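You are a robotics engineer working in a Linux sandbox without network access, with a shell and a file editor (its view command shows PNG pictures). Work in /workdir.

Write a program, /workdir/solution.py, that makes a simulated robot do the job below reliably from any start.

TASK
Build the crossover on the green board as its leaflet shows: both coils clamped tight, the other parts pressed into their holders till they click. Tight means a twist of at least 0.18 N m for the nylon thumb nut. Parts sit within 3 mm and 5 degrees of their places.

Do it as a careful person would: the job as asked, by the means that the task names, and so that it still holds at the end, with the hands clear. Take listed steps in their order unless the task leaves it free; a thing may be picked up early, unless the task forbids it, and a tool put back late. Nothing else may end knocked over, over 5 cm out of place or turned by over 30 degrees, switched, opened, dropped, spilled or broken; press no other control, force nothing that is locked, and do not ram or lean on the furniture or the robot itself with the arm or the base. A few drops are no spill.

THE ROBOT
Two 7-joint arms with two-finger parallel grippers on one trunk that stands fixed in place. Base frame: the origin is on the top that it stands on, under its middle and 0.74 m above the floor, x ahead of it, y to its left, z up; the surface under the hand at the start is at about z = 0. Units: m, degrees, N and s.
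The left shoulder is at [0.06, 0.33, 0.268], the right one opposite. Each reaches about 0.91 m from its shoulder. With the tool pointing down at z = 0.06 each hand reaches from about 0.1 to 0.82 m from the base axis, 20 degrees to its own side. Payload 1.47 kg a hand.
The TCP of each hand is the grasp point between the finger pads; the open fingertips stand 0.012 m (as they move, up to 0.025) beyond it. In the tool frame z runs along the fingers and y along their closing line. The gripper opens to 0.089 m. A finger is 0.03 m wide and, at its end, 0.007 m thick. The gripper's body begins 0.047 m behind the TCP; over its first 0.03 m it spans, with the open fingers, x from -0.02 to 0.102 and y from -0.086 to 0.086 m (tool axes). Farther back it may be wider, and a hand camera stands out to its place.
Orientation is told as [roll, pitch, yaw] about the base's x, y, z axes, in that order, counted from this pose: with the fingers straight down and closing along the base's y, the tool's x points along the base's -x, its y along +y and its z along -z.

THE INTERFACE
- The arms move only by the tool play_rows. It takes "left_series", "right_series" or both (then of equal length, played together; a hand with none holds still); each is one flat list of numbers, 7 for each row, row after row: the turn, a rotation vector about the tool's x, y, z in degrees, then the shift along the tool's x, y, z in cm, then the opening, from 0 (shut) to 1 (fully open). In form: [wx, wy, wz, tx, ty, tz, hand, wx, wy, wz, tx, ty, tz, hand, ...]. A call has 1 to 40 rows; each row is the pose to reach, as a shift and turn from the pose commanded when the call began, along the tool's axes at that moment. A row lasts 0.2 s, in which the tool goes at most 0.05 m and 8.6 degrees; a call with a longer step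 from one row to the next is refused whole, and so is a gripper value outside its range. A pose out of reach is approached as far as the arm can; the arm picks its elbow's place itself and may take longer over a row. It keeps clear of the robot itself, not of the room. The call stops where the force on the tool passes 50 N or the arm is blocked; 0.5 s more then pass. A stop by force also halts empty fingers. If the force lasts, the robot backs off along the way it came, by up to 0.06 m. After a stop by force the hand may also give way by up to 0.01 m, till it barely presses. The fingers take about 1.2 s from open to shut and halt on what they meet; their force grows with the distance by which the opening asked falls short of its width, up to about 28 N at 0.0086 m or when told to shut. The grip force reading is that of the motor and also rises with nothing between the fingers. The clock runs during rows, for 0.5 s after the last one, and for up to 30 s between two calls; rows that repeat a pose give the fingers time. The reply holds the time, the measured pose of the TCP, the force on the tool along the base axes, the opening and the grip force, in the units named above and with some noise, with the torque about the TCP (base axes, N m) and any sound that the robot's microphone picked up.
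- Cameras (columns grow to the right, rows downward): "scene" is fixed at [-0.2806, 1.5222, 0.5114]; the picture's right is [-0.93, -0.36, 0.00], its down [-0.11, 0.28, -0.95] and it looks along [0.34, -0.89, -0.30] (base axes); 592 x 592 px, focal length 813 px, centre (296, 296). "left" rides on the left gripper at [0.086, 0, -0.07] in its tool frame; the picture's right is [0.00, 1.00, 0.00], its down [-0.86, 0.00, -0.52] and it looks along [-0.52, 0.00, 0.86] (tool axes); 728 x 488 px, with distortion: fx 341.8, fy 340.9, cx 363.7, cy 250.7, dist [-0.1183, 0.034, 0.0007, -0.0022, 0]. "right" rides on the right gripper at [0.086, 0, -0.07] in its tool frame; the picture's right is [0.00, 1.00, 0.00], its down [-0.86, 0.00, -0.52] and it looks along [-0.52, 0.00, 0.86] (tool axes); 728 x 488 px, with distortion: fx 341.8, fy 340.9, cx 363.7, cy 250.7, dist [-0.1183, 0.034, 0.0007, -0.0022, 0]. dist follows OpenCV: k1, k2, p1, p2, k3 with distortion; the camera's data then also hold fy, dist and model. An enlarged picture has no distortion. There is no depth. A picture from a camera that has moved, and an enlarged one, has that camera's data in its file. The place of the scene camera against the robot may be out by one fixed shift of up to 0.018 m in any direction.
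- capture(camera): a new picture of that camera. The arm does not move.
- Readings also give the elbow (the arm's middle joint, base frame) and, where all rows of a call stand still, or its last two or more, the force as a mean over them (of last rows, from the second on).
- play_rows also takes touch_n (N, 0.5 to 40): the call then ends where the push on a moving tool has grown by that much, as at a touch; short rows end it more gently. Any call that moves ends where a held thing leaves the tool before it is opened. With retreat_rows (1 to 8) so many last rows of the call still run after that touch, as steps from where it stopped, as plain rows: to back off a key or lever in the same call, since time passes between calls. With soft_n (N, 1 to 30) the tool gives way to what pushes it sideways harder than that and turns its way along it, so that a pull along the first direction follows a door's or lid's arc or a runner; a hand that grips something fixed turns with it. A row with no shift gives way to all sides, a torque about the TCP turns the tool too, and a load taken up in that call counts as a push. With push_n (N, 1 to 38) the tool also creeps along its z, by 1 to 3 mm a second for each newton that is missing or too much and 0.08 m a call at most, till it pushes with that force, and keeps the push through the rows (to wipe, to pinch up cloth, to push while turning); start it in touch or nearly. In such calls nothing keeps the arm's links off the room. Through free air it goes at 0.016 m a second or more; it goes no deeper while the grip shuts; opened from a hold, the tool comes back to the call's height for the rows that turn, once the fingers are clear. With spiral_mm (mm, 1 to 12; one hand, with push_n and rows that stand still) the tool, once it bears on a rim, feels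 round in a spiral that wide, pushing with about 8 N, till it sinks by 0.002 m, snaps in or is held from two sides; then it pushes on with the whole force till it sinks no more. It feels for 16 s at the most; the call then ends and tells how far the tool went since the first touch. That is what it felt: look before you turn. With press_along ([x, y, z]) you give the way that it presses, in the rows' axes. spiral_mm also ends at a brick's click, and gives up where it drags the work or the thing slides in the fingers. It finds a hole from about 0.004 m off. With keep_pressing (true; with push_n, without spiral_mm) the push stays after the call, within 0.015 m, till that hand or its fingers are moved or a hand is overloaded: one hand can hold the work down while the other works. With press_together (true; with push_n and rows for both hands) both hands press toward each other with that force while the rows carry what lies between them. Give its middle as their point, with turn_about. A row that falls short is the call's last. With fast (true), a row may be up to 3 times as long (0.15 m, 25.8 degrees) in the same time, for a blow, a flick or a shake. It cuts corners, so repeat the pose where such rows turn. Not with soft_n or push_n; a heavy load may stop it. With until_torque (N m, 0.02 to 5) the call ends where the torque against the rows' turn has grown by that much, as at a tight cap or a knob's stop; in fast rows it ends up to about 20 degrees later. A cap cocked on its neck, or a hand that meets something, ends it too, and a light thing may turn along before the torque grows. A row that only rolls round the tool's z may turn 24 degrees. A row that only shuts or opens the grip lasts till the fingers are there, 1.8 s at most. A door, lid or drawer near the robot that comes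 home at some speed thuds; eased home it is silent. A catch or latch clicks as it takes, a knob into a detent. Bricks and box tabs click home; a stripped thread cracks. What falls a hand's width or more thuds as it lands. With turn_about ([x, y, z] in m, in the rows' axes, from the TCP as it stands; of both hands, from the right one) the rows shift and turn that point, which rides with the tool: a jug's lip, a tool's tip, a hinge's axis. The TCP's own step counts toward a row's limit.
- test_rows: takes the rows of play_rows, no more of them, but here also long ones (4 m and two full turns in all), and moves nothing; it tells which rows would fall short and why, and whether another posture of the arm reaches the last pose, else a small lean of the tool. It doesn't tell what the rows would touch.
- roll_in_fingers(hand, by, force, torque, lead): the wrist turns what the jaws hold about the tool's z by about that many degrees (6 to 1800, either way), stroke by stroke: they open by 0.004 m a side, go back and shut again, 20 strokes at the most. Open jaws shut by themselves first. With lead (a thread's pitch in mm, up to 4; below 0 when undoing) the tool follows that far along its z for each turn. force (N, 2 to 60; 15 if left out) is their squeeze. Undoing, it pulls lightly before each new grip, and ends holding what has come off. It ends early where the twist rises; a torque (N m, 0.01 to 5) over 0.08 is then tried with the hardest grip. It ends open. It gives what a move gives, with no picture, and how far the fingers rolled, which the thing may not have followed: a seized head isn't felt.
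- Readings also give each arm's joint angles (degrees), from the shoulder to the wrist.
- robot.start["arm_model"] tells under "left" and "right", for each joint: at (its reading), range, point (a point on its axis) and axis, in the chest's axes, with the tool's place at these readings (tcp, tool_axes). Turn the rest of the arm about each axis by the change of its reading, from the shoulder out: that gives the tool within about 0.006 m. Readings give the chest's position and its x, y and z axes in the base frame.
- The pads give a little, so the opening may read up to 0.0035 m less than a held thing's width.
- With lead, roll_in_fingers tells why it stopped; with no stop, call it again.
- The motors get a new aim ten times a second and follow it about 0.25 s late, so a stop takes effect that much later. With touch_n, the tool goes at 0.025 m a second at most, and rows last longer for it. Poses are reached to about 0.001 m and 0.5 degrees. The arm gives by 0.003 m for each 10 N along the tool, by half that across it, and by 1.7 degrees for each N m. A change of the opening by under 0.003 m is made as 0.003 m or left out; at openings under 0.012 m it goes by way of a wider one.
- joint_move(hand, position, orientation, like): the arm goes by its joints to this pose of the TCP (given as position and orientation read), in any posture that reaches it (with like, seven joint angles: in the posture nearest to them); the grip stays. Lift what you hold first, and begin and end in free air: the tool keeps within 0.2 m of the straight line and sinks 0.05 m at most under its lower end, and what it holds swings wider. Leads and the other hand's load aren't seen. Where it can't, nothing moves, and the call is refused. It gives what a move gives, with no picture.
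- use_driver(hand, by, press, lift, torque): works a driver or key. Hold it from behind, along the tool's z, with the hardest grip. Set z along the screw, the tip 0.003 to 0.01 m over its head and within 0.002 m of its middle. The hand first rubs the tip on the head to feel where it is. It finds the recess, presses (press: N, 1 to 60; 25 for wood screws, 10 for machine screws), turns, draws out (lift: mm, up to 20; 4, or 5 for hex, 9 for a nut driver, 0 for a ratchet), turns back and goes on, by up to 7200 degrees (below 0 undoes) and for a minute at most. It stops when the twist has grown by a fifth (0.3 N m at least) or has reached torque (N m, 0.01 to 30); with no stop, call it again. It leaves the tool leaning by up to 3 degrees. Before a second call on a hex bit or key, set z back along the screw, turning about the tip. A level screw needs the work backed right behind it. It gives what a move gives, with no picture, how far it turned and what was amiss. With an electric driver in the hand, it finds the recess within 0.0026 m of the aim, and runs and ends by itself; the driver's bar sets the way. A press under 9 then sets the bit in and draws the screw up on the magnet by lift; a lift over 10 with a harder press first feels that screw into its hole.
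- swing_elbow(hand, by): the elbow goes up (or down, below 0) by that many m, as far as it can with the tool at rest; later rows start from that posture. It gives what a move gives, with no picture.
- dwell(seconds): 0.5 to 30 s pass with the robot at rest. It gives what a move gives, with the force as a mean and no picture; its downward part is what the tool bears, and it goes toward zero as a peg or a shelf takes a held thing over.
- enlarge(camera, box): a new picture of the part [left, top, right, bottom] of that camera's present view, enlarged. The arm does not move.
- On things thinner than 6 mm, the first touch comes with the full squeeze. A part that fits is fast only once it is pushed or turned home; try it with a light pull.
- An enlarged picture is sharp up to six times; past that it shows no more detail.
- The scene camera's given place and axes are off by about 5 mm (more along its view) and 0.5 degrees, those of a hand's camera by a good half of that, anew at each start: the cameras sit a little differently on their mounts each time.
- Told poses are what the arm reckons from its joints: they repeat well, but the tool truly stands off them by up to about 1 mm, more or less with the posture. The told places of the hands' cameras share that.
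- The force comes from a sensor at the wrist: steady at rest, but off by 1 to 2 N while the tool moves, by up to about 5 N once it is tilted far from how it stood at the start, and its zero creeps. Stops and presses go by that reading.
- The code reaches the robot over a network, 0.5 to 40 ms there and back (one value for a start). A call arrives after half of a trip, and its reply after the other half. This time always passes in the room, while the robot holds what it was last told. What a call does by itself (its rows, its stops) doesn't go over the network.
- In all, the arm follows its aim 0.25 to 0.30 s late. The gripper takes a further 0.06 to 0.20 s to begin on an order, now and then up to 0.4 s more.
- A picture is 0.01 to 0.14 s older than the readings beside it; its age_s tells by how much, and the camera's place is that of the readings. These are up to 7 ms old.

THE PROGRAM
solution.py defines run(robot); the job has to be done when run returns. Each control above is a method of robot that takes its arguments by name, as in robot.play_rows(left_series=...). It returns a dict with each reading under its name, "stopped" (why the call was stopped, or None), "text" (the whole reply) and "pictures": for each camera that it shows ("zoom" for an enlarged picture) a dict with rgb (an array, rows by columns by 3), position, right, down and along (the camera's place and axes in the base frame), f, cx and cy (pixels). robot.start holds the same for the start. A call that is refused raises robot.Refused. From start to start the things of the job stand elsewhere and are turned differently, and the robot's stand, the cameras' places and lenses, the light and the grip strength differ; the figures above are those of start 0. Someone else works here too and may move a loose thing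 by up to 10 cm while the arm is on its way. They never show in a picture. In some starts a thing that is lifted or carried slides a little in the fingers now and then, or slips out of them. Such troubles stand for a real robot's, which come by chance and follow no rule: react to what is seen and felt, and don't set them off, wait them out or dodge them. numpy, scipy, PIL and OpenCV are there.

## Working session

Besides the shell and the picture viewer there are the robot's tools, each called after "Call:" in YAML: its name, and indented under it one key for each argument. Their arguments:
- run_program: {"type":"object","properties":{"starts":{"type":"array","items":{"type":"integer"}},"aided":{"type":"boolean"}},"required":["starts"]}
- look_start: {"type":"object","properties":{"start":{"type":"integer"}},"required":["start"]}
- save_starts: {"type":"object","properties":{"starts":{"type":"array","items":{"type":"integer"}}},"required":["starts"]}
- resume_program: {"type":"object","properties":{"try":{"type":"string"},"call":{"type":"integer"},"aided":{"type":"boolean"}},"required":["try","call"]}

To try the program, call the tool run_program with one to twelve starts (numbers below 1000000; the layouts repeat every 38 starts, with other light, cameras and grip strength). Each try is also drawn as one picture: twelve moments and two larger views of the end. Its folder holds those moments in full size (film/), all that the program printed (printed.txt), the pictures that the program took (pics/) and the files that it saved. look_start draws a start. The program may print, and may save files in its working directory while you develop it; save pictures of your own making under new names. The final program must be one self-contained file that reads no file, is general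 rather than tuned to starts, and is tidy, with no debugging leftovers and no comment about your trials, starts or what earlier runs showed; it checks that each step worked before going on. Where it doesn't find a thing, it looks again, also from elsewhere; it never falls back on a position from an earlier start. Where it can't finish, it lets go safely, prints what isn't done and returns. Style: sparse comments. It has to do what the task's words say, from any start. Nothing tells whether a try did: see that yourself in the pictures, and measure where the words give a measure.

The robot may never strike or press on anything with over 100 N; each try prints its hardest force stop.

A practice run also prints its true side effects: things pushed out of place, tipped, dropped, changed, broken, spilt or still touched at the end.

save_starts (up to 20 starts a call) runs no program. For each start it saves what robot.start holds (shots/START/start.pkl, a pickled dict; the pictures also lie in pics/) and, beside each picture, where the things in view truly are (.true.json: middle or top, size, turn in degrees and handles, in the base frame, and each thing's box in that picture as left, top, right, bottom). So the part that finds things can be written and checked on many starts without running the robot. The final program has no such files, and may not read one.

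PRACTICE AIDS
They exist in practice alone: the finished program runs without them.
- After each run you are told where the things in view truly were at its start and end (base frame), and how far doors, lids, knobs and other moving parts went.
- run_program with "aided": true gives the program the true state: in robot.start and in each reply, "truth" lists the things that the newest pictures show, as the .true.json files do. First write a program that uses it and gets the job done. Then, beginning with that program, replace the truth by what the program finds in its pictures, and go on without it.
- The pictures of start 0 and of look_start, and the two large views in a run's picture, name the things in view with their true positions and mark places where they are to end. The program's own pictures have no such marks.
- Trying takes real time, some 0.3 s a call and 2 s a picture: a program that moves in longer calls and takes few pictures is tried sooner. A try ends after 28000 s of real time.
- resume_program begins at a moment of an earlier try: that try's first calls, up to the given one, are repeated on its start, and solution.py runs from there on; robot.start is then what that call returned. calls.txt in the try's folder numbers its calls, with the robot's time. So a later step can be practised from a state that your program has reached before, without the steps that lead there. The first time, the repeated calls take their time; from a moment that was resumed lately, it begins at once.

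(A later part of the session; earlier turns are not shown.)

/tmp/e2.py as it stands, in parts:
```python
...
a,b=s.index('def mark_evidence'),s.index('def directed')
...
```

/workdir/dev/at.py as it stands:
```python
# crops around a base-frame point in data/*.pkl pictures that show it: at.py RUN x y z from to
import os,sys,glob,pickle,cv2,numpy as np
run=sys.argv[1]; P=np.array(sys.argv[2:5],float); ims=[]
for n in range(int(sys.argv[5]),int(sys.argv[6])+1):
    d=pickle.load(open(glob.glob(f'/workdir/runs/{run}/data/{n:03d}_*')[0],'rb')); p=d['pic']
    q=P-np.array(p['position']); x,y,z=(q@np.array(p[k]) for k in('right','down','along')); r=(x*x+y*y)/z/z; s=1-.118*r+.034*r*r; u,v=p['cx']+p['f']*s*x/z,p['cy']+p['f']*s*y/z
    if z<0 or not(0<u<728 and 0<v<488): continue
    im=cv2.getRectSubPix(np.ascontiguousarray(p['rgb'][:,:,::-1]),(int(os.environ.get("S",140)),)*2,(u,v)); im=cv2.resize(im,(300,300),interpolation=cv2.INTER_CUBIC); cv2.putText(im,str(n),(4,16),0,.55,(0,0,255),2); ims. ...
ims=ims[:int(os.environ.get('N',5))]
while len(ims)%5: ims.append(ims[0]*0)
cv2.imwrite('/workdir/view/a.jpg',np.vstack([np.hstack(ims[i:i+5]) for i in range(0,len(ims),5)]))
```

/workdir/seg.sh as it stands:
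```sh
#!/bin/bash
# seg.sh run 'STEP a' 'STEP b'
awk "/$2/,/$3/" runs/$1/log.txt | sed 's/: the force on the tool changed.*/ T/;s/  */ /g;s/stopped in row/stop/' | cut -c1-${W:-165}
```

Call:
run_program:
  starts: [130,134,143,137,152,157,163,170]
  aided: true

```text
start 130: the program ran to its end; ended at 1278 s after 622 calls; force stops 0; side effects: none; picture: runs/035_start130/film.png
truly, at the start (base frame, m): large coil middle [0.551, 0.377, 0.014], turned -61.0 degrees; small coil middle [0.413, -0.236, 0.01], turned 116.0 degrees; nylon thumb nut middle [0.115, -0.037, 0.008], turned -76.0 degrees; nylon thumb nut middle [0.341, 0.22, 0.008], turned 130.0 degrees; ceramic resistor middle [0.205, 0.346, 0.007], turned 133.0 degrees; ceramic resistor middle [0.1, -0.108, 0.006], turned -145.0 degrees; terminal plug middle [0.418, 0.009, 0.007], turned -58.0 degrees; terminal plug middle [0.174, 0.018, 0.007], turned -6.0 degrees; film capacitor middle [0.223, -0.221, 0.011], turned 106.0 degrees; film capacitor middle [0.093, 0.156, 0.008], turned 62.0 degrees; round capacitor middle [0.53, -0.199, 0.015], turned 110.0 degrees; round capacitor middle [0.242, 0.184, 0.011], turned 54.0 degrees; crossover leaflet middle [0.585, 0.084, 0.133], turned -84.0 degrees; crossover board middle [0.3, 0.02, 0.035], turned -90.0 degrees
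truly, at the end (base frame, m): large coil middle [0.335, 0.1, 0.035], turned -80.0 degrees; small coil middle [0.342, -0.068, 0.031], turned 155.0 degrees; nylon thumb nut middle [0.052, -0.027, 0.008], turned -155.0 degrees; nylon thumb nut middle [0.335, 0.1, 0.057], turned -53.0 degrees; ceramic resistor middle [0.292, 0.012, 0.031], turned -90.0 degrees; ceramic resistor middle [0.248, 0.012, 0.03], turned 90.0 degrees; terminal plug middle [0.236, 0.108, 0.032], turned 90.0 degrees; terminal plug middle [0.244, -0.068, 0.032], turned -90.0 degrees; film capacitor middle [0.274, 0.098, 0.037], turned 90.0 degrees; film capacitor middle [0.288, -0.066, 0.034], turned 90.0 degrees; round capacitor middle [0.346, 0.032, 0.044], turned -60.0 degrees; round capacitor middle [0.426, 0.749, 0.011], turned -90.0 degrees; window brace middle [0.239, -0.435, 0.047], turned -90.0 degrees; window brace middle [0.291, -0.435, 0.047], turned -90.0 degrees; small speaker cabinet middle [0.28, -0.71, 0.05], turned -90.0 degrees; brace rack middle [0.265, -0.435, 0.014], turned -90.0 degrees
L1: the large coil slipped out of the left hand
L2: the small coil slipped out of the left hand
L1: the thumb nut slipped out of the right hand
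L2: the thumb nut slipped out of the left hand
L2: the thumb nut is no longer where it was
R1: the white resistor slipped out of the left hand
R2: the green resistor slipped out of the left hand
IN: the plug slipped out of the left hand
OUT: the plug slipped out of the left hand
C3: the red capacitor slipped out of the right hand
C4: the yellow capacitor slipped out of the right hand
C1: the blue capacitor slipped out of the right hand
C2: the black capacitor slipped out of the right hand
Stopped: the black capacitor is not to be seen. Not done: black capacitor at C2

start 134: the program ran to its end; ended at 1322 s after 586 calls; force stops 0; side effects: none; picture: runs/035_start134/film.png
truly, at the start (base frame, m): large coil middle [0.421, 0.264, 0.014], turned -47.0 degrees; small coil middle [0.439, 0.049, 0.01], turned -164.0 degrees; nylon thumb nut middle [0.396, -0.22, 0.008], turned -2.0 degrees; nylon thumb nut middle [0.43, 0.112, 0.008], turned 153.0 degrees; ceramic resistor middle [0.341, 0.374, 0.007], turned 78.0 degrees; ceramic resistor middle [0.103, -0.074, 0.006], turned -20.0 degrees; terminal plug middle [0.028, -0.205, 0.007], turned -170.0 degrees; terminal plug middle [0.337, 0.476, 0.007], turned 90.0 degrees; film capacitor middle [0.336, -0.1, 0.011], turned 155.0 degrees; film capacitor middle [0.174, 0.335, 0.008], turned -24.0 degrees; round capacitor middle [0.417, -0.026, 0.015], turned -72.0 degrees; round capacitor middle [0.337, 0.294, 0.011], turned 101.0 degrees; crossover leaflet middle [0.598, 0.059, 0.133], turned -85.0 degrees; crossover board middle [0.3, 0.07, 0.035], turned -90.0 degrees
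truly, at the end (base frame, m): large coil middle [0.335, 0.15, 0.035], turned -56.0 degrees; small coil middle [0.341, -0.017, 0.031], turned -159.0 degrees; nylon thumb nut middle [0.342, -0.018, 0.049], turned 163.0 degrees; nylon thumb nut middle [0.335, 0.15, 0.057], turned 128.0 degrees; ceramic resistor middle [0.292, 0.062, 0.031], turned 90.0 degrees; ceramic resistor middle [0.248, 0.062, 0.03], turned 90.0 degrees; terminal plug middle [0.244, -0.018, 0.032], turned -90.0 degrees; terminal plug middle [0.236, 0.159, 0.032], turned 90.0 degrees; film capacitor middle [0.274, 0.148, 0.037], turned 90.0 degrees; film capacitor middle [0.288, -0.016, 0.034], turned 90.0 degrees; round capacitor middle [0.346, 0.082, 0.044], turned 176.0 degrees; round capacitor middle [0.43, -0.15, 0.018], turned -47.0 degrees; small speaker cabinet middle [0.28, -0.66, 0.05], turned -90.0 degrees; window brace middle [0.239, -0.385, 0.047], turned -90.0 degrees; window brace middle [0.291, -0.385, 0.047], turned -90.0 degrees; brace rack middle [0.265, -0.385, 0.014], turned -90.0 degrees
L1: the large coil slipped out of the left hand
L2: the small coil slipped out of the left hand
L1: the thumb nut slipped out of the left hand
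L1: the fingers did not close on the thumb nut
L2: the thumb nut slipped out of the right hand
R1: the white resistor slipped out of the left hand
R2: the green resistor slipped out of the right hand
IN: the plug slipped out of the left hand
OUT: the plug slipped out of the right hand
C3: the red capacitor slipped out of the right hand
C4: the yellow capacitor slipped out of the left hand
C4: joint_move was refused: it found no way there; nothing moved
C1: the blue capacitor slipped out of the right hand
C2: the black capacitor slipped out of the left hand
Stopped: test of giving up. Not done: black capacitor at C2

start 143: the program ran to its end; ended at 1512 s after 698 calls; force stops 0; side effects: none; picture: runs/035_start143/film.png
truly, at the start (base frame, m): large coil middle [0.147, -0.076, 0.014], turned 94.0 degrees; small coil middle [0.315, -0.22, 0.01], turned 14.0 degrees; nylon thumb nut middle [0.381, -0.191, 0.008], turned 41.0 degrees; nylon thumb nut middle [0.372, 0.187, 0.008], turned 153.0 degrees; ceramic resistor middle [0.173, 0.276, 0.007], turned -28.0 degrees; ceramic resistor middle [0.119, -0.2, 0.006], turned 144.0 degrees; terminal plug middle [0.18, -0.146, 0.007], turned 56.0 degrees; terminal plug middle [0.247, 0.318, 0.007], turned -94.0 degrees; film capacitor middle [0.312, -0.332, 0.011], turned -172.0 degrees; film capacitor middle [0.142, -0.002, 0.008], turned 172.0 degrees; round capacitor middle [0.222, -0.285, 0.015], turned 68.0 degrees; round capacitor middle [0.129, 0.094, 0.011], turned -30.0 degrees; felt pad middle [0.385, -0.44, 0.01], turned 90.0 degrees; crossover board middle [0.3, -0.03, 0.035], turned -90.0 degrees; window brace middle [0.291, -0.485, 0.047], turned -90.0 degrees; window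 brace middle [0.239, -0.485, 0.047], turned -90.0 degrees
truly, at the end (base frame, m): large coil middle [0.334, 0.051, 0.035], turned 44.0 degrees; small coil middle [0.341, -0.118, 0.031], turned 161.0 degrees; nylon thumb nut middle [0.342, -0.117, 0.049], turned -114.0 degrees; nylon thumb nut middle [0.335, 0.051, 0.057], turned 84.0 degrees; ceramic resistor middle [0.292, -0.037, 0.031], turned 90.0 degrees; ceramic resistor middle [0.248, -0.037, 0.03], turned 90.0 degrees; terminal plug middle [0.244, -0.117, 0.032], turned 90.0 degrees; terminal plug middle [0.236, 0.059, 0.032], turned 90.0 degrees; film capacitor middle [0.274, 0.049, 0.037], turned 90.0 degrees; film capacitor middle [0.288, -0.115, 0.034], turned 90.0 degrees; round capacitor middle [0.345, -0.018, 0.044], turned 120.0 degrees; round capacitor middle [0.12, 0.041, 0.018], turned 117.0 degrees; window brace middle [0.239, -0.485, 0.047], turned -90.0 degrees; window brace middle [0.291, -0.485, 0.047], turned -90.0 degrees; brace rack middle [0.265, -0.485, 0.014], turned -90.0 degrees; felt pad middle [0.38, -0.535, 0.01], turned 90.0 degrees
L1: the large coil slipped out of the right hand
L2: the small coil slipped out of the right hand
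L1: the thumb nut slipped out of the right hand
L2: the thumb nut slipped out of the left hand
R1: the white resistor slipped out of the left hand
R1: joint_move was refused: it found no way there; nothing moved
R2: the green resistor slipped out of the right hand
IN: the plug slipped out of the left hand
OUT: the plug slipped out of the right hand
C3: the red capacitor slipped out of the right hand
C4: the yellow capacitor slipped out of the left hand
C1: the blue capacitor slipped out of the right hand
C2: the black capacitor slipped out of the left hand
Stopped: test of giving up. Not done: black capacitor at C2

start 137: the program ran to its end; ended at 1327 s after 590 calls; force stops 0; side effects: none; picture: runs/035_start137/film.png
truly, at the start (base frame, m): large coil middle [0.223, 0.055, 0.014], turned -179.0 degrees; small coil middle [0.429, -0.42, 0.01], turned -131.0 degrees; nylon thumb nut middle [0.128, -0.422, 0.008], turned 67.0 degrees; nylon thumb nut middle [0.235, 0.251, 0.008], turned 47.0 degrees; ceramic resistor middle [0.384, 0.116, 0.007], turned -164.0 degrees; ceramic resistor middle [0.43, -0.278, 0.006], turned 128.0 degrees; terminal plug middle [0.341, -0.345, 0.007], turned -89.0 degrees; terminal plug middle [0.288, 0.106, 0.007], turned -110.0 degrees; film capacitor middle [0.254, -0.337, 0.011], turned -82.0 degrees; film capacitor middle [0.24, 0.145, 0.008], turned -179.0 degrees; round capacitor middle [0.334, -0.466, 0.015], turned 156.0 degrees; round capacitor middle [0.496, 0.056, 0.011], turned 173.0 degrees; crossover leaflet middle [0.598, -0.207, 0.133], turned -93.0 degrees; crossover board middle [0.3, -0.13, 0.035], turned -90.0 degrees
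truly, at the end (base frame, m): large coil middle [0.335, -0.049, 0.035], turned 173.0 degrees; small coil middle [0.342, -0.217, 0.031], turned -140.0 degrees; nylon thumb nut middle [0.342, -0.217, 0.049], turned -155.0 degrees; nylon thumb nut middle [0.335, -0.049, 0.057], turned 16.0 degrees; ceramic resistor middle [0.292, -0.137, 0.031], turned -90.0 degrees; ceramic resistor middle [0.248, -0.137, 0.03], turned 90.0 degrees; terminal plug middle [0.236, -0.041, 0.032], turned 90.0 degrees; terminal plug middle [0.244, -0.217, 0.032], turned 90.0 degrees; film capacitor middle [0.274, -0.051, 0.037], turned 90.0 degrees; film capacitor middle [0.288, -0.215, 0.034], turned 90.0 degrees; round capacitor middle [0.346, -0.117, 0.044], turned -90.0 degrees; round capacitor middle [0.321, 0.12, 0.018], turned 37.0 degrees; window brace middle [0.239, -0.585, 0.047], turned -90.0 degrees; window brace middle [0.291, -0.585, 0.047], turned -90.0 degrees; brace rack middle [0.265, -0.585, 0.014], turned -90.0 degrees; driver cover middle [0.29, 0.625, 0.022], turned -90.0 degrees
L1: the large coil slipped out of the right hand
L2: the small coil slipped out of the right hand
L1: the fingers did not close on the thumb nut
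L1: the thumb nut slipped out of the left hand
L2: the thumb nut slipped out of the right hand
R1: the white resistor slipped out of the left hand
R2: the green resistor slipped out of the right hand
IN: the plug slipped out of the left hand
OUT: the plug slipped out of the left hand
C3: the red capacitor slipped out of the left hand
C4: the yellow capacitor slipped out of the left hand
C1: the blue capacitor slipped out of the right hand
C2: the black capacitor slipped out of the right hand
Stopped: test of giving up. Not done: black capacitor at C2

start 152: the program ran to its end; ended at 1286 s after 597 calls; force stops 0; side effects: none; picture: runs/035_start152/film.png
truly, at the start (base frame, m): large coil middle [0.378, 0.571, 0.014], turned -75.0 degrees; small coil middle [0.304, 0.025, 0.01], turned 157.0 degrees; nylon thumb nut middle [0.383, 0.209, 0.008], turned -150.0 degrees; nylon thumb nut middle [0.093, 0.57, 0.008], turned 161.0 degrees; ceramic resistor middle [0.194, 0.613, 0.007], turned -113.0 degrees; ceramic resistor middle [0.242, -0.095, 0.006], turned -6.0 degrees; terminal plug middle [0.447, -0.103, 0.007], turned 143.0 degrees; terminal plug middle [0.321, 0.453, 0.007], turned -58.0 degrees; film capacitor middle [-0.039, 0.103, 0.011], turned 139.0 degrees; film capacitor middle [0.4, 0.119, 0.008], turned 94.0 degrees; round capacitor middle [0.027, 0.163, 0.015], turned 19.0 degrees; round capacitor middle [0.246, 0.421, 0.011], turned 140.0 degrees; crossover leaflet middle [0.536, 0.193, 0.133], turned -88.0 degrees; crossover board middle [0.25, 0.22, 0.035], turned -90.0 degrees; felt pad middle [0.335, -0.19, 0.01], turned 90.0 degrees; felt pad middle [0.415, -0.245, 0.01], turned 90.0 degrees
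truly, at the end (base frame, m): large coil middle [0.284, 0.299, 0.035], turned -157.0 degrees; small coil middle [0.291, 0.131, 0.031], turned 108.0 degrees; nylon thumb nut middle [0.285, 0.3, 0.057], turned -157.0 degrees; nylon thumb nut middle [0.291, 0.132, 0.049], turned 97.0 degrees; ceramic resistor middle [0.242, 0.212, 0.031], turned 90.0 degrees; ceramic resistor middle [0.198, 0.212, 0.03], turned -90.0 degrees; terminal plug middle [0.186, 0.308, 0.032], turned 90.0 degrees; terminal plug middle [0.193, 0.132, 0.032], turned -90.0 degrees; film capacitor middle [-0.079, 0.127, 0.011], turned 149.0 degrees; film capacitor middle [0.237, 0.134, 0.034], turned -90.0 degrees; round capacitor middle [0.296, 0.232, 0.044], turned -5.0 degrees; round capacitor middle [0.33, -0.059, 0.018], turned -23.0 degrees; small speaker cabinet middle [0.23, -0.51, 0.05], turned -90.0 degrees; small baffle middle [0.4, -0.51, 0.028], turned -90.0 degrees; cone driver middle [0.185, -0.745, 0.023], turned 90.0 degrees; brass thumb screw middle [0.348, -0.75, 0.024], turned 90.0 degrees
L1: the large coil slipped out of the left hand
L2: the small coil slipped out of the left hand
L1: the thumb nut slipped out of the left hand
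L2: the thumb nut slipped out of the left hand
R1: the white resistor slipped out of the left hand
R2: the green resistor slipped out of the right hand
IN: the plug slipped out of the right hand
OUT: the plug slipped out of the left hand
C3: the red capacitor slipped out of the left hand
C4: the yellow capacitor slipped out of the right hand
C1: the blue capacitor slipped out of the left hand
C2: the black capacitor slipped out of the left hand
Stopped: test of giving up. Not done: black capacitor at C2

start 157: the program ran to its end; ended at 1377 s after 648 calls; force stops 0; side effects: none; picture: runs/035_start157/film.png
truly, at the start (base frame, m): large coil middle [0.5, 0.151, 0.014], turned -100.0 degrees; small coil middle [0.427, -0.329, 0.01], turned -84.0 degrees; nylon thumb nut middle [0.405, -0.459, 0.008], turned -34.0 degrees; nylon thumb nut middle [0.21, 0.21, 0.008], turned -162.0 degrees; ceramic resistor middle [0.314, 0.305, 0.007], turned -67.0 degrees; ceramic resistor middle [0.206, -0.4, 0.006], turned 114.0 degrees; terminal plug middle [0.422, -0.106, 0.007], turned 82.0 degrees; terminal plug middle [0.369, 0.044, 0.007], turned -114.0 degrees; film capacitor middle [0.347, -0.373, 0.011], turned 131.0 degrees; film capacitor middle [0.082, -0.108, 0.008], turned -92.0 degrees; round capacitor middle [0.424, -0.185, 0.015], turned -15.0 degrees; round capacitor middle [0.19, 0.078, 0.011], turned 74.0 degrees; crossover leaflet middle [0.587, -0.261, 0.133], turned -88.0 degrees; crossover board middle [0.3, -0.13, 0.035], turned -90.0 degrees
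truly, at the end (base frame, m): large coil middle [0.335, -0.05, 0.035], turned -106.0 degrees; small coil middle [0.342, -0.218, 0.031], turned -78.0 degrees; nylon thumb nut middle [0.342, -0.217, 0.049], turned -91.0 degrees; nylon thumb nut middle [0.335, -0.049, 0.057], turned 155.0 degrees; ceramic resistor middle [0.292, -0.137, 0.031], turned 90.0 degrees; ceramic resistor middle [0.248, -0.137, 0.03], turned 90.0 degrees; terminal plug middle [0.244, -0.217, 0.032], turned 90.0 degrees; terminal plug middle [0.236, -0.041, 0.032], turned 90.0 degrees; film capacitor middle [0.274, -0.051, 0.037], turned 90.0 degrees; film capacitor middle [0.288, -0.215, 0.034], turned -90.0 degrees; round capacitor middle [0.345, -0.117, 0.044], turned -22.0 degrees; round capacitor middle [0.121, 0.05, 0.018], turned -64.0 degrees; window brace middle [0.239, -0.585, 0.047], turned -90.0 degrees; window brace middle [0.291, -0.585, 0.047], turned -90.0 degrees; brace rack middle [0.265, -0.585, 0.014], turned -90.0 degrees; felt pad middle [0.385, -0.54, 0.01], turned 90.0 degrees
L1: the large coil slipped out of the right hand
L2: the fingers did not close on the small coil
L2: the small coil slipped out of the right hand
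L1: the thumb nut slipped out of the right hand
L2: the thumb nut slipped out of the right hand
R1: the white resistor slipped out of the left hand
R2: the green resistor slipped out of the right hand
IN: the plug slipped out of the left hand
OUT: the plug slipped out of the right hand
C3: the red capacitor slipped out of the right hand
C4: the yellow capacitor slipped out of the left hand
C1: the blue capacitor slipped out of the left hand
C2: the black capacitor slipped out of the left hand
Stopped: test of giving up. Not done: black capacitor at C2

start 163: the program ran to its end; ended at 926 s after 345 calls; force stops 0; side effects: xo green is still touched; picture: runs/035_start163/film.png
truly, at the start (base frame, m): large coil middle [0.11, 0.136, 0.014], turned 64.0 degrees; small coil middle [0.187, -0.375, 0.01], turned -65.0 degrees; nylon thumb nut middle [0.343, -0.23, 0.008], turned 14.0 degrees; nylon thumb nut middle [0.355, -0.124, 0.008], turned 87.0 degrees; ceramic resistor middle [0.245, 0.355, 0.007], turned 105.0 degrees; ceramic resistor middle [0.017, -0.25, 0.006], turned -140.0 degrees; terminal plug middle [0.282, -0.387, 0.007], turned 48.0 degrees; terminal plug middle [0.226, 0.238, 0.007], turned 76.0 degrees; film capacitor middle [0.265, 0.143, 0.008], turned -151.0 degrees; round capacitor middle [0.046, -0.131, 0.015], turned -58.0 degrees; round capacitor middle [-0.024, 0.173, 0.011], turned 102.0 degrees; crossover leaflet middle [0.498, -0.064, 0.133], turned -93.0 degrees; crossover board middle [0.2, -0.08, 0.035], turned -90.0 degrees; felt pad middle [0.285, -0.49, 0.01], turned 90.0 degrees; felt pad middle [0.365, -0.545, 0.01], turned 90.0 degrees
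truly, at the end (base frame, m): large coil middle [0.234, -0.001, 0.035], turned 137.0 degrees; small coil middle [0.242, -0.168, 0.031], turned -8.0 degrees; nylon thumb nut middle [0.235, 0.0, 0.057], turned -4.0 degrees; nylon thumb nut middle [0.242, -0.168, 0.049], turned 173.0 degrees; ceramic resistor middle [0.192, -0.088, 0.031], turned 91.0 degrees; ceramic resistor middle [-0.004, -0.235, 0.084], turned -75.0 degrees; terminal plug middle [0.282, -0.387, 0.007], turned 48.0 degrees; terminal plug middle [0.226, 0.238, 0.007], turned 76.0 degrees; film capacitor middle [0.061, -0.449, 0.011], turned 86.0 degrees; film capacitor middle [0.264, 0.144, 0.008], turned -146.0 degrees; round capacitor middle [0.046, -0.131, 0.015], turned -58.0 degrees; round capacitor middle [-0.024, 0.173, 0.011], turned 102.0 degrees; crossover board middle [0.2, -0.08, 0.035], turned -90.0 degrees; window brace middle [0.139, -0.535, 0.047], turned -90.0 degrees; brace rack middle [0.165, -0.535, 0.014], turned -90.0 degrees; window brace middle [0.191, -0.535, 0.047], turned -90.0 degrees
L1: the large coil slipped out of the left hand
L2: the small coil slipped out of the right hand
L1: the thumb nut slipped out of the right hand
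L2: no way to take hold of the thumb nut
L2: the thumb nut slipped out of the left hand
R1: the white resistor slipped out of the left hand
R2: no clear route for the left arm
R2: no clear route for the left arm
R2: the green resistor slipped out of the right hand
The hands are not put away: there is no room to lay the green resistor down
The hands are not put away: there is no room to lay the green resistor down
The hands are not put away: there is no room to lay the green resistor down
The hands are not put away: there is no room to lay the green resistor down
The hands are not put away: there is no room to lay the green resistor down
The hands are not put away: there is no room to lay the green resistor down
Stopped: there is no room to lay the green resistor down. Not done: black capacitor at C2
The hands are not put away: there is no room to lay the green resistor down

start 170: the program ran to its end; ended at 1264 s after 563 calls; force stops 0; side effects: none; picture: runs/035_start170/film.png
truly, at the start (base frame, m): large coil middle [0.398, 0.128, 0.014], turned -168.0 degrees; small coil middle [0.29, -0.39, 0.01], turned -105.0 degrees; nylon thumb nut middle [0.46, 0.01, 0.008], turned 15.0 degrees; nylon thumb nut middle [0.009, 0.117, 0.008], turned 15.0 degrees; ceramic resistor middle [0.299, 0.104, 0.007], turned 29.0 degrees; ceramic resistor middle [0.098, -0.123, 0.006], turned 98.0 degrees; terminal plug middle [0.137, -0.034, 0.007], turned -61.0 degrees; terminal plug middle [0.304, 0.283, 0.007], turned -156.0 degrees; film capacitor middle [0.129, -0.256, 0.011], turned 90.0 degrees; film capacitor middle [0.251, 0.223, 0.008], turned -133.0 degrees; round capacitor middle [0.348, -0.264, 0.015], turned -88.0 degrees;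 round capacitor middle [0.341, 0.206, 0.011], turned 16.0 degrees; crossover board middle [0.3, -0.08, 0.035], turned -90.0 degrees; crossover leaflet middle [0.614, -0.101, 0.133], turned -87.0 degrees
truly, at the end (base frame, m): large coil middle [0.334, -0.001, 0.035], turned 156.0 degrees; small coil middle [0.341, -0.168, 0.031], turned -29.0 degrees; nylon thumb nut middle [0.342, -0.168, 0.049], turned -145.0 degrees; nylon thumb nut middle [0.335, 0.0, 0.057], turned 110.0 degrees; ceramic resistor middle [0.292, -0.088, 0.031], turned 90.0 degrees; ceramic resistor middle [0.248, -0.088, 0.03], turned 90.0 degrees; terminal plug middle [0.244, -0.168, 0.032], turned 90.0 degrees; terminal plug middle [0.236, 0.008, 0.032], turned 90.0 degrees; film capacitor middle [0.274, -0.002, 0.037], turned 90.0 degrees; film capacitor middle [0.288, -0.166, 0.034], turned -90.0 degrees; round capacitor middle [0.346, -0.068, 0.044], turned 19.0 degrees; round capacitor middle [0.31, 0.171, 0.018], turned -53.0 degrees; window brace middle [0.239, -0.535, 0.047], turned -90.0 degrees; window brace middle [0.291, -0.535, 0.047], turned -90.0 degrees; brace rack middle [0.265, -0.535, 0.014], turned -90.0 degrees; felt pad middle [0.38, -0.585, 0.01], turned 90.0 degrees
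L1: the large coil slipped out of the right hand
L2: the small coil slipped out of the right hand
L1: the thumb nut slipped out of the right hand
L2: the thumb nut slipped out of the left hand
R1: the white resistor slipped out of the right hand
R2: the green resistor slipped out of the right hand
IN: the plug slipped out of the right hand
OUT: the plug slipped out of the right hand
C3: the red capacitor slipped out of the right hand
C4: the yellow capacitor slipped out of the left hand
C1: the blue capacitor slipped out of the right hand
C2: the black capacitor slipped out of the right hand
Stopped: test of giving up. Not done: black capacitor at C2
```

```bash
cd /workdir; F='STEP|PRINT|DROPPED|SEARCH|FOUND|accept|GAVE|inhand|NODESC'; W=330 ./seg.sh 035_start130 'STEP L2 thumb' 'STEP R1' | grep -E "$F"; W=330 ./seg.sh 035_start130 'STEP C2' 'END' | grep -E "$F"; echo; W=330 ./seg.sh 035_start163 'STEP L2 thumb' 'STEP R1' | grep -E "$F"; W=230 ./seg.sh 035_start163 'STEP R2' 'STEP IN'
```

```text
STEP L2 thumb nut cpu 36
 accept thumb nut merit 0.73 sure inf err [ 0.2 -0.6 0. ] dz0 dy0 tilt 0/0 
 DROPPED
PRINT L2: the thumb nut slipped out of the left hand
 SEARCH thumb nut [111.3 -37. 94.4]
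 accept thumb nut merit 0.52 sure inf err [-0.1 -0.1 0. ] dz0 dy0 tilt 0/0 MOVED 105
 FOUND [ 51.9 -27.1 8. ] err [-0.1 -0.1 0. ] dz0 dy0 tilt 0/0 {'name': 'nylon thumb nut', 'centre': [0.052, -0.027, 0.008], 'size': [0.026, 0.026, 0.016], 'yaw': -155.0, 'tilt': 0, 'foot_top_z': [0.0, 0.016]}
PRINT L2: the thumb nut is no longer where it was
 SEARCH thumb nut [ 51.9 -27.1 8. ]
 NOTFOUND [ 51.9 -27.1 8. ] err [-0.1 -0.1 0. ] dz0 dy0 tilt 0/0 {'name': 'nylon thumb nut', 'centre': [0.052, -0.027, 0.008], 'size': [0.026, 0.026, 0.016], 'yaw': -155.0, 'tilt': 0, 'foot_top_z': [0.0, 0.016]}
GAVE UP L2 the thumb nut is not to be seen
STEP R1 white resistor cpu 86
STEP C2 black capacitor cpu 129
 accept black capacitor merit 0.70 sure 5 err [2. 4. 0.] dz180 dy0 tilt 90/90 BIGERR 
 DROPPED
PRINT C2: the black capacitor slipped out of the right hand
 SEARCH black capacitor [242.9 186.4 98.6]
 NOTFOUND [242.9 186.4 98.6] err [-183.1 -562.6 87.6] dz35 dy0 tilt 92/90 BIGERR {'name': 'round capacitor', 'centre': [0.426, 0.749, 0.011], 'size': [0.022, 0.022, 0.036], 'yaw': -90.0, 'tilt': 90, 'foot_top_z': [-0.004, 0.026]}
PRINT Stopped: the black capacitor is not to be seen. Not done: black capacitor at C2

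STEP L2 thumb nut cpu 52
PRINT L2: no way to take hold of the thumb nut
 SEARCH thumb nut [ 446.8 -622.9 13. ]
 accept thumb nut merit 0.47 sure inf err [4.4 2.7 0. ] dz180 dy0 tilt 90/90 BIGERR MOVED 770
 FOUND [295.4 131.7 13. ] err [4.4 2.7 0. ] dz180 dy0 tilt 90/90 BIGERR {'name': 'nylon thumb nut', 'centre': [0.291, 0.129, 0.013], 'size': [0.026, 0.026, 0.016], 'yaw': 123.0, 'tilt': 90, 'foot_top_z': [-0.005, 0.031]}
 accept thumb nut merit 0.51 sure inf err [1.9 0.7 0. ] dz1 dy0 tilt 90/90 
 accept thumb nut merit 0.61 sure inf err [ 0.5 0.7 -0. ] dz0 dy0 tilt 90/90 
 DROPPED
PRINT L2: the thumb nut slipped out of the left hand
 SEARCH thumb nut [292.5 128.3 98.1]
 accept thumb nut merit 0.77 sure inf err [ 0.1 0.8 -0. ] dz0 dy0 tilt 0/0 MOVED 172
 FOUND [358.1 259.8 8. ] err [ 0.1 0.8 -0. ] dz0 dy0 tilt 0/0 {'name': 'nylon thumb nut', 'centre': [0.358, 0.259, 0.008], 'size': [0.026, 0.026, 0.016], 'yaw': -68.0, 'tilt': 0, 'foot_top_z': [0.0, 0.016]}
 accept thumb nut merit 0.75 sure inf err [-0.3 0.3 -0. ] dz0 dy0 tilt 0/0 
 inhand thumb nut err [ 0.9 -0.5 -1. ] dz0 dy0 tilt 0/0 board [0.2 0.1]
STEP R1 white resistor cpu 71
STEP R2 green resistor cpu 78
 817.5 joint r [ 239.6 -540. 399.9] F [ 0. 0.2 -0.4] w22.0 g0 [-50, -36, 0, 121, 0, 96, -59] 
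PRINT R2: no clear route for the left arm
 829.8 joint r [ 241. -195.6 245.9] F [-0.1 0.1 -0.4] w22.0 g0 [37, -38, 1, 145, -1, 87, -31] 
 832.2 joint r [ -0.5 -227.9 111.7] F [ 0.3 0.1 -0.9] w22.0 g0 [122, -39, 3, 170, -1, 77, -5] 
 833.5 play_ r [ -0.5 -227.9 111.7] F [ 0.4 0.1 -0.9] w60.1 g0 
 pic 65 sight
 accept green resistor merit 0.95 sure 35 err [-0.7 0.3 0. ] dz0 dy0 tilt 90/90 
 TESTROWS [ 11.5 -243.9 29.3] right hand would fall short: row 3, 4, 5 (row 3: the arm would meet the robot's body; short by 0.019 m and 0.0 degrees; no clear posture reaches the last pose from here)
 NODESCENT [ True] [9.] [4.9] [122. -24. 4. 178. -1. 54. -4.]
 837.1 joint r [ -4.4 -225.4 111.2] F [ 0.3 0.2 -0.9] w60.1 g0 [123, -38, 4, 169, 0, 77, -5] 
 837.8 play_ r [ -4.4 -225.3 111.3] F [ 0.4 0. -1. ] w60.1 g0 
 pic 66 sight
 accept green resistor merit 0.93 sure 47 err [-0.9 0.7 0. ] dz0 dy0 tilt 90/90 
 TESTROWS [ 8.7 -240.5 29.3] right hand would fall short: row 3, 4, 5 (row 3: the arm would meet the robot's body; short by 0.003 m and 0.0 degrees; another posture of the arm reaches the last pose)
 NODESCENT [ True] [13.3] [4.9] [122. -23. 4. 178. -1. 54. -4.]
 842.4 joint r [ 4.2 -229.1 111.6] F [ 0.1 0. -1. ] w60.1 g0 [135, -41, -16, 170, -9, 79, 9] 
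 843.7 play_ r [ 4.1 -229.1 111.5] F [ 0.1 0.1 -1. ] w62.9 g0 
 pic 67 sight
 accept green resistor merit 0.95 sure 52 err [-1. 0.6 0. ] dz0 dy0 tilt 90/90 
 TESTROWS [ 14.3 -246.6 29. ] right hand would fall short: row 3, 4, 5 (row 3: the arm would meet the robot's body; short by 0.011 m and 0.0 degrees; no clear posture reaches the last pose from here)
 NODESCENT [ True] [11.7] [5.] [135. -26. -20. 179. -12. 55. 7.]
 847.6 joint r [ 0.8 -230.9 111.8] F [ 0. 0.1 -0.9] w62.9 g0 [146, -43, -23, 170, -14, 80, 9] 
 848.9 play_ r [ 0.7 -230.9 111.8] F [ 0. 0.1 -1. ] w60.1 g0 
 pic 68 sight
 accept green resistor merit 1.00 sure 51 err [-1.1 0.7 0. ] dz0 dy0 tilt 90/90 
 TESTROWS [ 13.6 -246.6 29.3] right hand would fall short: row 2, 3, 4, 5 (row 2: the arm would meet the robot's body; short by 0.019 m and 0.0 degrees; no clear posture reaches the last pose from here)
 NODESCENT [ True] [5.7] [4.9] [146. -28. -29. 178. -19. 56. 8.]
 853.7 joint r [ 1.4 -225.3 111.3] F [ 0.2 0.1 -1.1] w60.1 g0 [117, -39, 3, 169, 1, 77, -2] 
 854.9 play_ r [ 1.4 -225.3 111.3] F [ 0. 0.1 -1. ] w62.9 g0 
 pic 69 sight
 accept green resistor merit 0.91 sure 50 err [-0.7 0.7 0. ] dz0 dy0 tilt 90/90 
 TESTROWS [ 12.6 -243. 29. ] right hand would fall short: row 4, 5 (row 4: the arm would meet the robot's body; short by 0.011 m and 0.0 degrees; another posture of the arm reaches the last pose)
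 NODESCENT [ True] [15.4] [5.] [117. -24. 3. 178. 1. 54. -2.]
 860.8 joint r [ 245.2 -198.4 245.8] F [-0.5 0.1 -0.4] w62.9 g0 [34, -38, 1, 145, 1, 87, -31] 
 863.1 joint r [ 239.6 -540.7 400.6] F [ 0. 0.2 -0.4] w62.9 g0 [-50, -36, 0, 121, 0, 96, -60] 
PRINT R2: no clear route for the left arm
 880.4 joint r [ 248.6 -214.3 281.5] F [-0.2 0. -0.4] w62.9 g0 [35, -39, -1, 140, -3, 93, -34] 
 882.8 joint r [ 14.2 -200.3 176. ] F [ 0. -0.1 -0.8] w62.9 g0 [119, -42, 0, 160, -5, 90, -10] 
 883.8 joint r [ -6.6 -222.4 112.3] F [-0.1 0. -0.8] w62.9 g0 [123, -37, 3, 168, -1, 76, -5] 
 885.0 play_ r [ -6.6 -222.4 112.3] F [-0.1 0. -0.9] w60.1 g0 
 pic 70 sight
 accept green resistor merit 0.98 sure 45 err [-0.7 0.3 0. ] dz0 dy0 tilt 90/90 
 TESTROWS [ 6.3 -237.8 29.3] right hand would fall short: row 4 (row 4: the arm would meet the robot's body; short by 0.004 m and 0.0 degrees; another posture of the arm reaches the last pose)
 NODESCENT [ True] [17.] [4.9] [122. -22. 4. 177. -1. 53. -4.]
 890.2 joint r [ 0.4 -221.8 111.7] F [-0.1 0.3 -1. ] w60.1 g0 [117, -38, 3, 169, 1, 77, -2] 
 890.9 play_ r [ 0.4 -221.8 111.6] F [-0.2 0. -0.9] w62.9 g0 
 pic 71 sight
 accept green resistor merit 0.93 sure 47 err [-0.7 0.8 0. ] dz0 dy0 tilt 90/90 
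 892.4 play_ r [ 0.4 -221.8 111.6] F [ 0. 0. -1.] w62.9 g0 
 896.3 play_ r {'touch_n': 5} [ 10.7 -239. 28.9] F [-0.2 0.3 -0.9] w62.9 g0 
 898.2 play_ r [ 10.7 -239.4 29. ] F [ 0.1 0.1 -0.8] w47.7 g28 
 899.3 play_ r [ 0.7 -222.3 111.2] F [ 0.1 -0.3 -1.4] w47.7 g28 
 900.0 play_ r [ 0. -221.7 111.2] F [ 0.1 0.2 -1.1] w47.7 g28 
 901.0 play_ r [ 0.1 -221.9 110.9] F [ 0.1 0. -1. ] w51.2 g0 
 DROPPED
PRINT R2: the green resistor slipped out of the right hand
 SEARCH green resistor [ 6.8 -233.5 89. ]
 903.1 joint r [ 135.9 -116.6 154.2] F [-0.1 0.1 -0.9] w51.2 g0 [94, -55, 2, 174, -30, 63, 22] 
 904.8 joint r [ 116.7 -146.3 320.4] F [-0.2 0. -0.5] w51.2 g0 [69, -58, 2, 144, 2, 94, 70] 
 906.3 play_ r [ 116.6 -146.1 320.5] F [-0.1 0.1 -0.4] w88.7 g0 
 pic 72 search
 accept green resistor merit 0.91 sure 1 err [ 0.6 -0.4 0. ] dz1 dy0 tilt 90/90 MOVED 86
 FOUND [ 2.6 -256.4 6. ] err [ 0.6 -0.4 0. ] dz1 dy0 tilt 90/90 {'name': 'ceramic resistor', 'centre': [0.002, -0.256, 0.006], 'size': [0.046, 0.012, 0.018], 'yaw': -75.0, 'tilt': 90, 'foot_top_z': [0.0, 0.012]}
 912.0 joint r [ -6.7 -224.7 113.5] F [-0.4 -0.1 -0.8] w88.7 g0 [112, -38, 3, 169, 6, 77, 6] 
 913.6 play_ r [ -6.6 -224.8 113.3] F [ 0. -0.1 -0.8] w31.6 g0 
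 pic 73 sight
 accept green resistor merit 0.98 sure 39 err [-0. 0.2 0. ] dz0 dy0 tilt 90/90 
 914.9 play_ r [ -6.6 -223.9 113. ] F [-0.1 0. -0.6] w31.6 g0 
 918.8 play_ r {'touch_n': 5} [ -1.5 -244. 31.1] F [ 0. 0. -0.8] w31.6 g0 
 920.1 play_ r [ -1.5 -244. 31.1] F [ 0. 0. -0.8] w18.0 g28 
 921.3 play_ r [ -6.3 -224.3 113.6] F [-0.2 -0.2 -1.1] w18.0 g27 
 pic 74 held
 held q0.57 slid [-0.2 0.1 -1.7] rot [-0.3 10.5 -0.3] 
 inhand green resistor err [-3.5 0.7 -5. ] dz1 dy11 tilt 90/89 BIGERR board [0. 0.]
GAVE UP R2 there is no room to lay the green resistor down
 pic 75 held
 held q0.74 slid [1.9 0.9 2.5] rot [-1.6 7.8 -1.8] SLID
 inhand green resistor err [-1.6 1.6 -2.5] dz3 dy18 tilt 91/89 board [0. 0.]
PRINT The hands are not put away: there is no room to lay the green resistor down
END cpu 132
STEP IN plug cpu 132
```

```bash
cd /workdir && for r in runs/035_*; do echo == $r; grep -E " FOUND" $r/log.txt | sed "s/  */ /g;s/'size.*'tilt'/tilt/;s/, 'foot.*//;s/'centre': \[[^]]*\],//" | awk '{print}' | grep -vE "tilt (90/90|0/0) " | cut -c1-140; done
```

```text
== runs/035_start130
== runs/035_start134
 FOUND [ 474.9 -337.3 8. ] err [-0.1 0.7 0. ] dz0 dy0 tilt 180/180 {'name': 'nylon thumb nut',  tilt: 180
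 FOUND [ 481.2 -313.9 8. ] err [ 0.2 0.1 -0. ] dz0 dy0 tilt 180/180 {'name': 'nylon thumb nut',  tilt: 180
== runs/035_start137
 FOUND [ 73.3 -415.3 8. ] err [ 0.3 -0.3 0. ] dz0 dy0 tilt 180/180 {'name': 'nylon thumb nut',  tilt: 180
 FOUND [389.3 94.2 9.5] err [ 0.3 0.2 -0.5] dz180 dy180 tilt 180/0 {'name': 'ceramic resistor',  tilt: 0
== runs/035_start143
 FOUND [ 259.1 -206.6 10. ] err [-0.9 -0.6 0. ] dz0 dy0 tilt 0/180 {'name': 'small coil',  tilt: 180
 FOUND [383.3 261.8 8. ] err [ 0.3 -0.2 0. ] dz0 dy0 tilt 180/180 {'name': 'nylon thumb nut',  tilt: 180
 FOUND [ 424. -325.3 8. ] err [-0. -0.3 0. ] dz0 dy0 tilt 180/180 {'name': 'nylon thumb nut',  tilt: 180
== runs/035_start152
 FOUND [149.8 463.4 8. ] err [0.8 1.4 0. ] dz0 dy0 tilt 180/180 {'name': 'nylon thumb nut',  tilt: 180
 FOUND [258.3 -79. 9. ] err [ 0.3 -0. 0. ] dz180 dy179 tilt 180/0 {'name': 'ceramic resistor',  tilt: 0
== runs/035_start157
 FOUND [ 341.2 -437.7 8. ] err [0.2 0.3 0. ] dz0 dy0 tilt 180/180 {'name': 'nylon thumb nut',  tilt: 180
 FOUND [138.3 -54.2 13. ] err [ 0.3 -0.2 0. ] dz0 dy0 tilt 180/180 {'name': 'film capacitor',  tilt: 180
== runs/035_start163
 FOUND [ 446.8 -622.9 13. ] err [ 103.8 -392.9 5. ] dz90 dy0 tilt 90/0 BIGERR {'name': 'nylon thumb nut',  tilt: 0
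== runs/035_start170
 FOUND [378.3 128.1 8. ] err [0.3 0.1 0. ] dz0 dy0 tilt 180/180 {'name': 'nylon thumb nut',  tilt: 180
 FOUND [388.7 103.4 8. ] err [-0.3 0.4 -0. ] dz0 dy0 tilt 180/180 {'name': 'nylon thumb nut',  tilt: 180
 FOUND [284.7 169.9 13. ] err [-0.3 -0.1 0. ] dz180 dy180 tilt 180/0 {'name': 'film capacitor',  tilt: 0
```

```bash
cd /workdir && W=100 ./seg.sh 035_start130 'STEP L2 thumb' 'STEP R1' | grep -E "pic " | tr '\n' ' '; W=100 ./seg.sh 035_start163 'STEP L1 thumb' 'STEP R1' | grep -E "pic |accept" | tr '\n' ' '
```

```text
 pic 32 sight  pic 33 search  pic 34 search  pic 35 search  pic 36 search  pic 37 search  pic 38 search  pic 39 search  pic 40 search  pic 41 search  pic 42 search  pic 43 search  pic 44 search  pic 45 search  pic 46 search  pic 47 search  pic 48 search  pic 49 search  pic 50 search  pic 51 sight  pic 52 search  pic 53 search  pic 54 search  pic 55 search  pic 56 search  pic 57 search  pic 58 search  pic 59 search  pic 60 search  pic 61 search  pic 62 search  pic 63 search  pic 64 search  pic 65 search  pic 66 search  pic 67 search  pic 68 search  pic 69 search  pic 30 sight  accept thumb nut merit 0.76 sure inf err [0.4 0.2 0. ] dz0 dy0 tilt 0/0   pic 31 search  pic 32 search  pic 33 search  accept thumb nut merit 0.48 sure inf err [ 103.8 -392.9 5. ] dz90 dy0 tilt 90/0 BIGERR MOVED 518  pic 34 sight  accept thumb nut merit 0.79 sure inf err [ 0.8 -0.2 -0. ] dz0 dy0 tilt 0/0   pic 35 seat  pic 36 search  pic 37 search  pic 38 search  pic 39 search  pic 40 search  pic 41 search  pic 42 search  pic 43 search  pic 44 search  pic 45 search  pic 46 search  pic 47 search  pic 48 search  pic 49 search  pic 50 search  pic 51 search  pic 52 search  pic 53 search  accept thumb nut merit 0.47 sure inf err [4.4 2.7 0. ] dz180 dy0 tilt 90/90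 BIGERR MOVED 770  pic 54 sight  accept thumb nut merit 0.51 sure inf err [1.9 0.7 0. ] dz1 dy0 tilt 90/90   pic 55 sight  accept thumb nut merit 0.61 sure inf err [ 0.5 0.7 -0. ] dz0 dy0 tilt 90/90   pic 56 search  accept thumb nut merit 0.77 sure inf err [ 0.1 0.8 -0. ] dz0 dy0 tilt 0/0 MOVED 172  pic 57 sight  accept thumb nut merit 0.75 sure inf err [-0.3 0.3 -0. ] dz0 dy0 tilt 0/0   pic 58 seat 
```

```bash
cd /workdir && S=120 N=10 python3 dev/at.py 035_start130 .052 -.027 .008 46 60; cp view/a.jpg /tmp/a1.jpg; S=80 python3 dev/at.py 035_start163 .447 -.623 .013 31 53; cp view/a.jpg /tmp/a2.jpg; S=90 python3 dev/at.py 035_start163 .291 .129 .013 31 55; python3 -c "
import cv2,numpy as np
cv2.imwrite('view/a.jpg',np.vstack([cv2.imread('/tmp/a1.jpg'),cv2.imread('/tmp/a2.jpg'),cv2.imread('view/a.jpg')]))"
```

```text
(no output)
```

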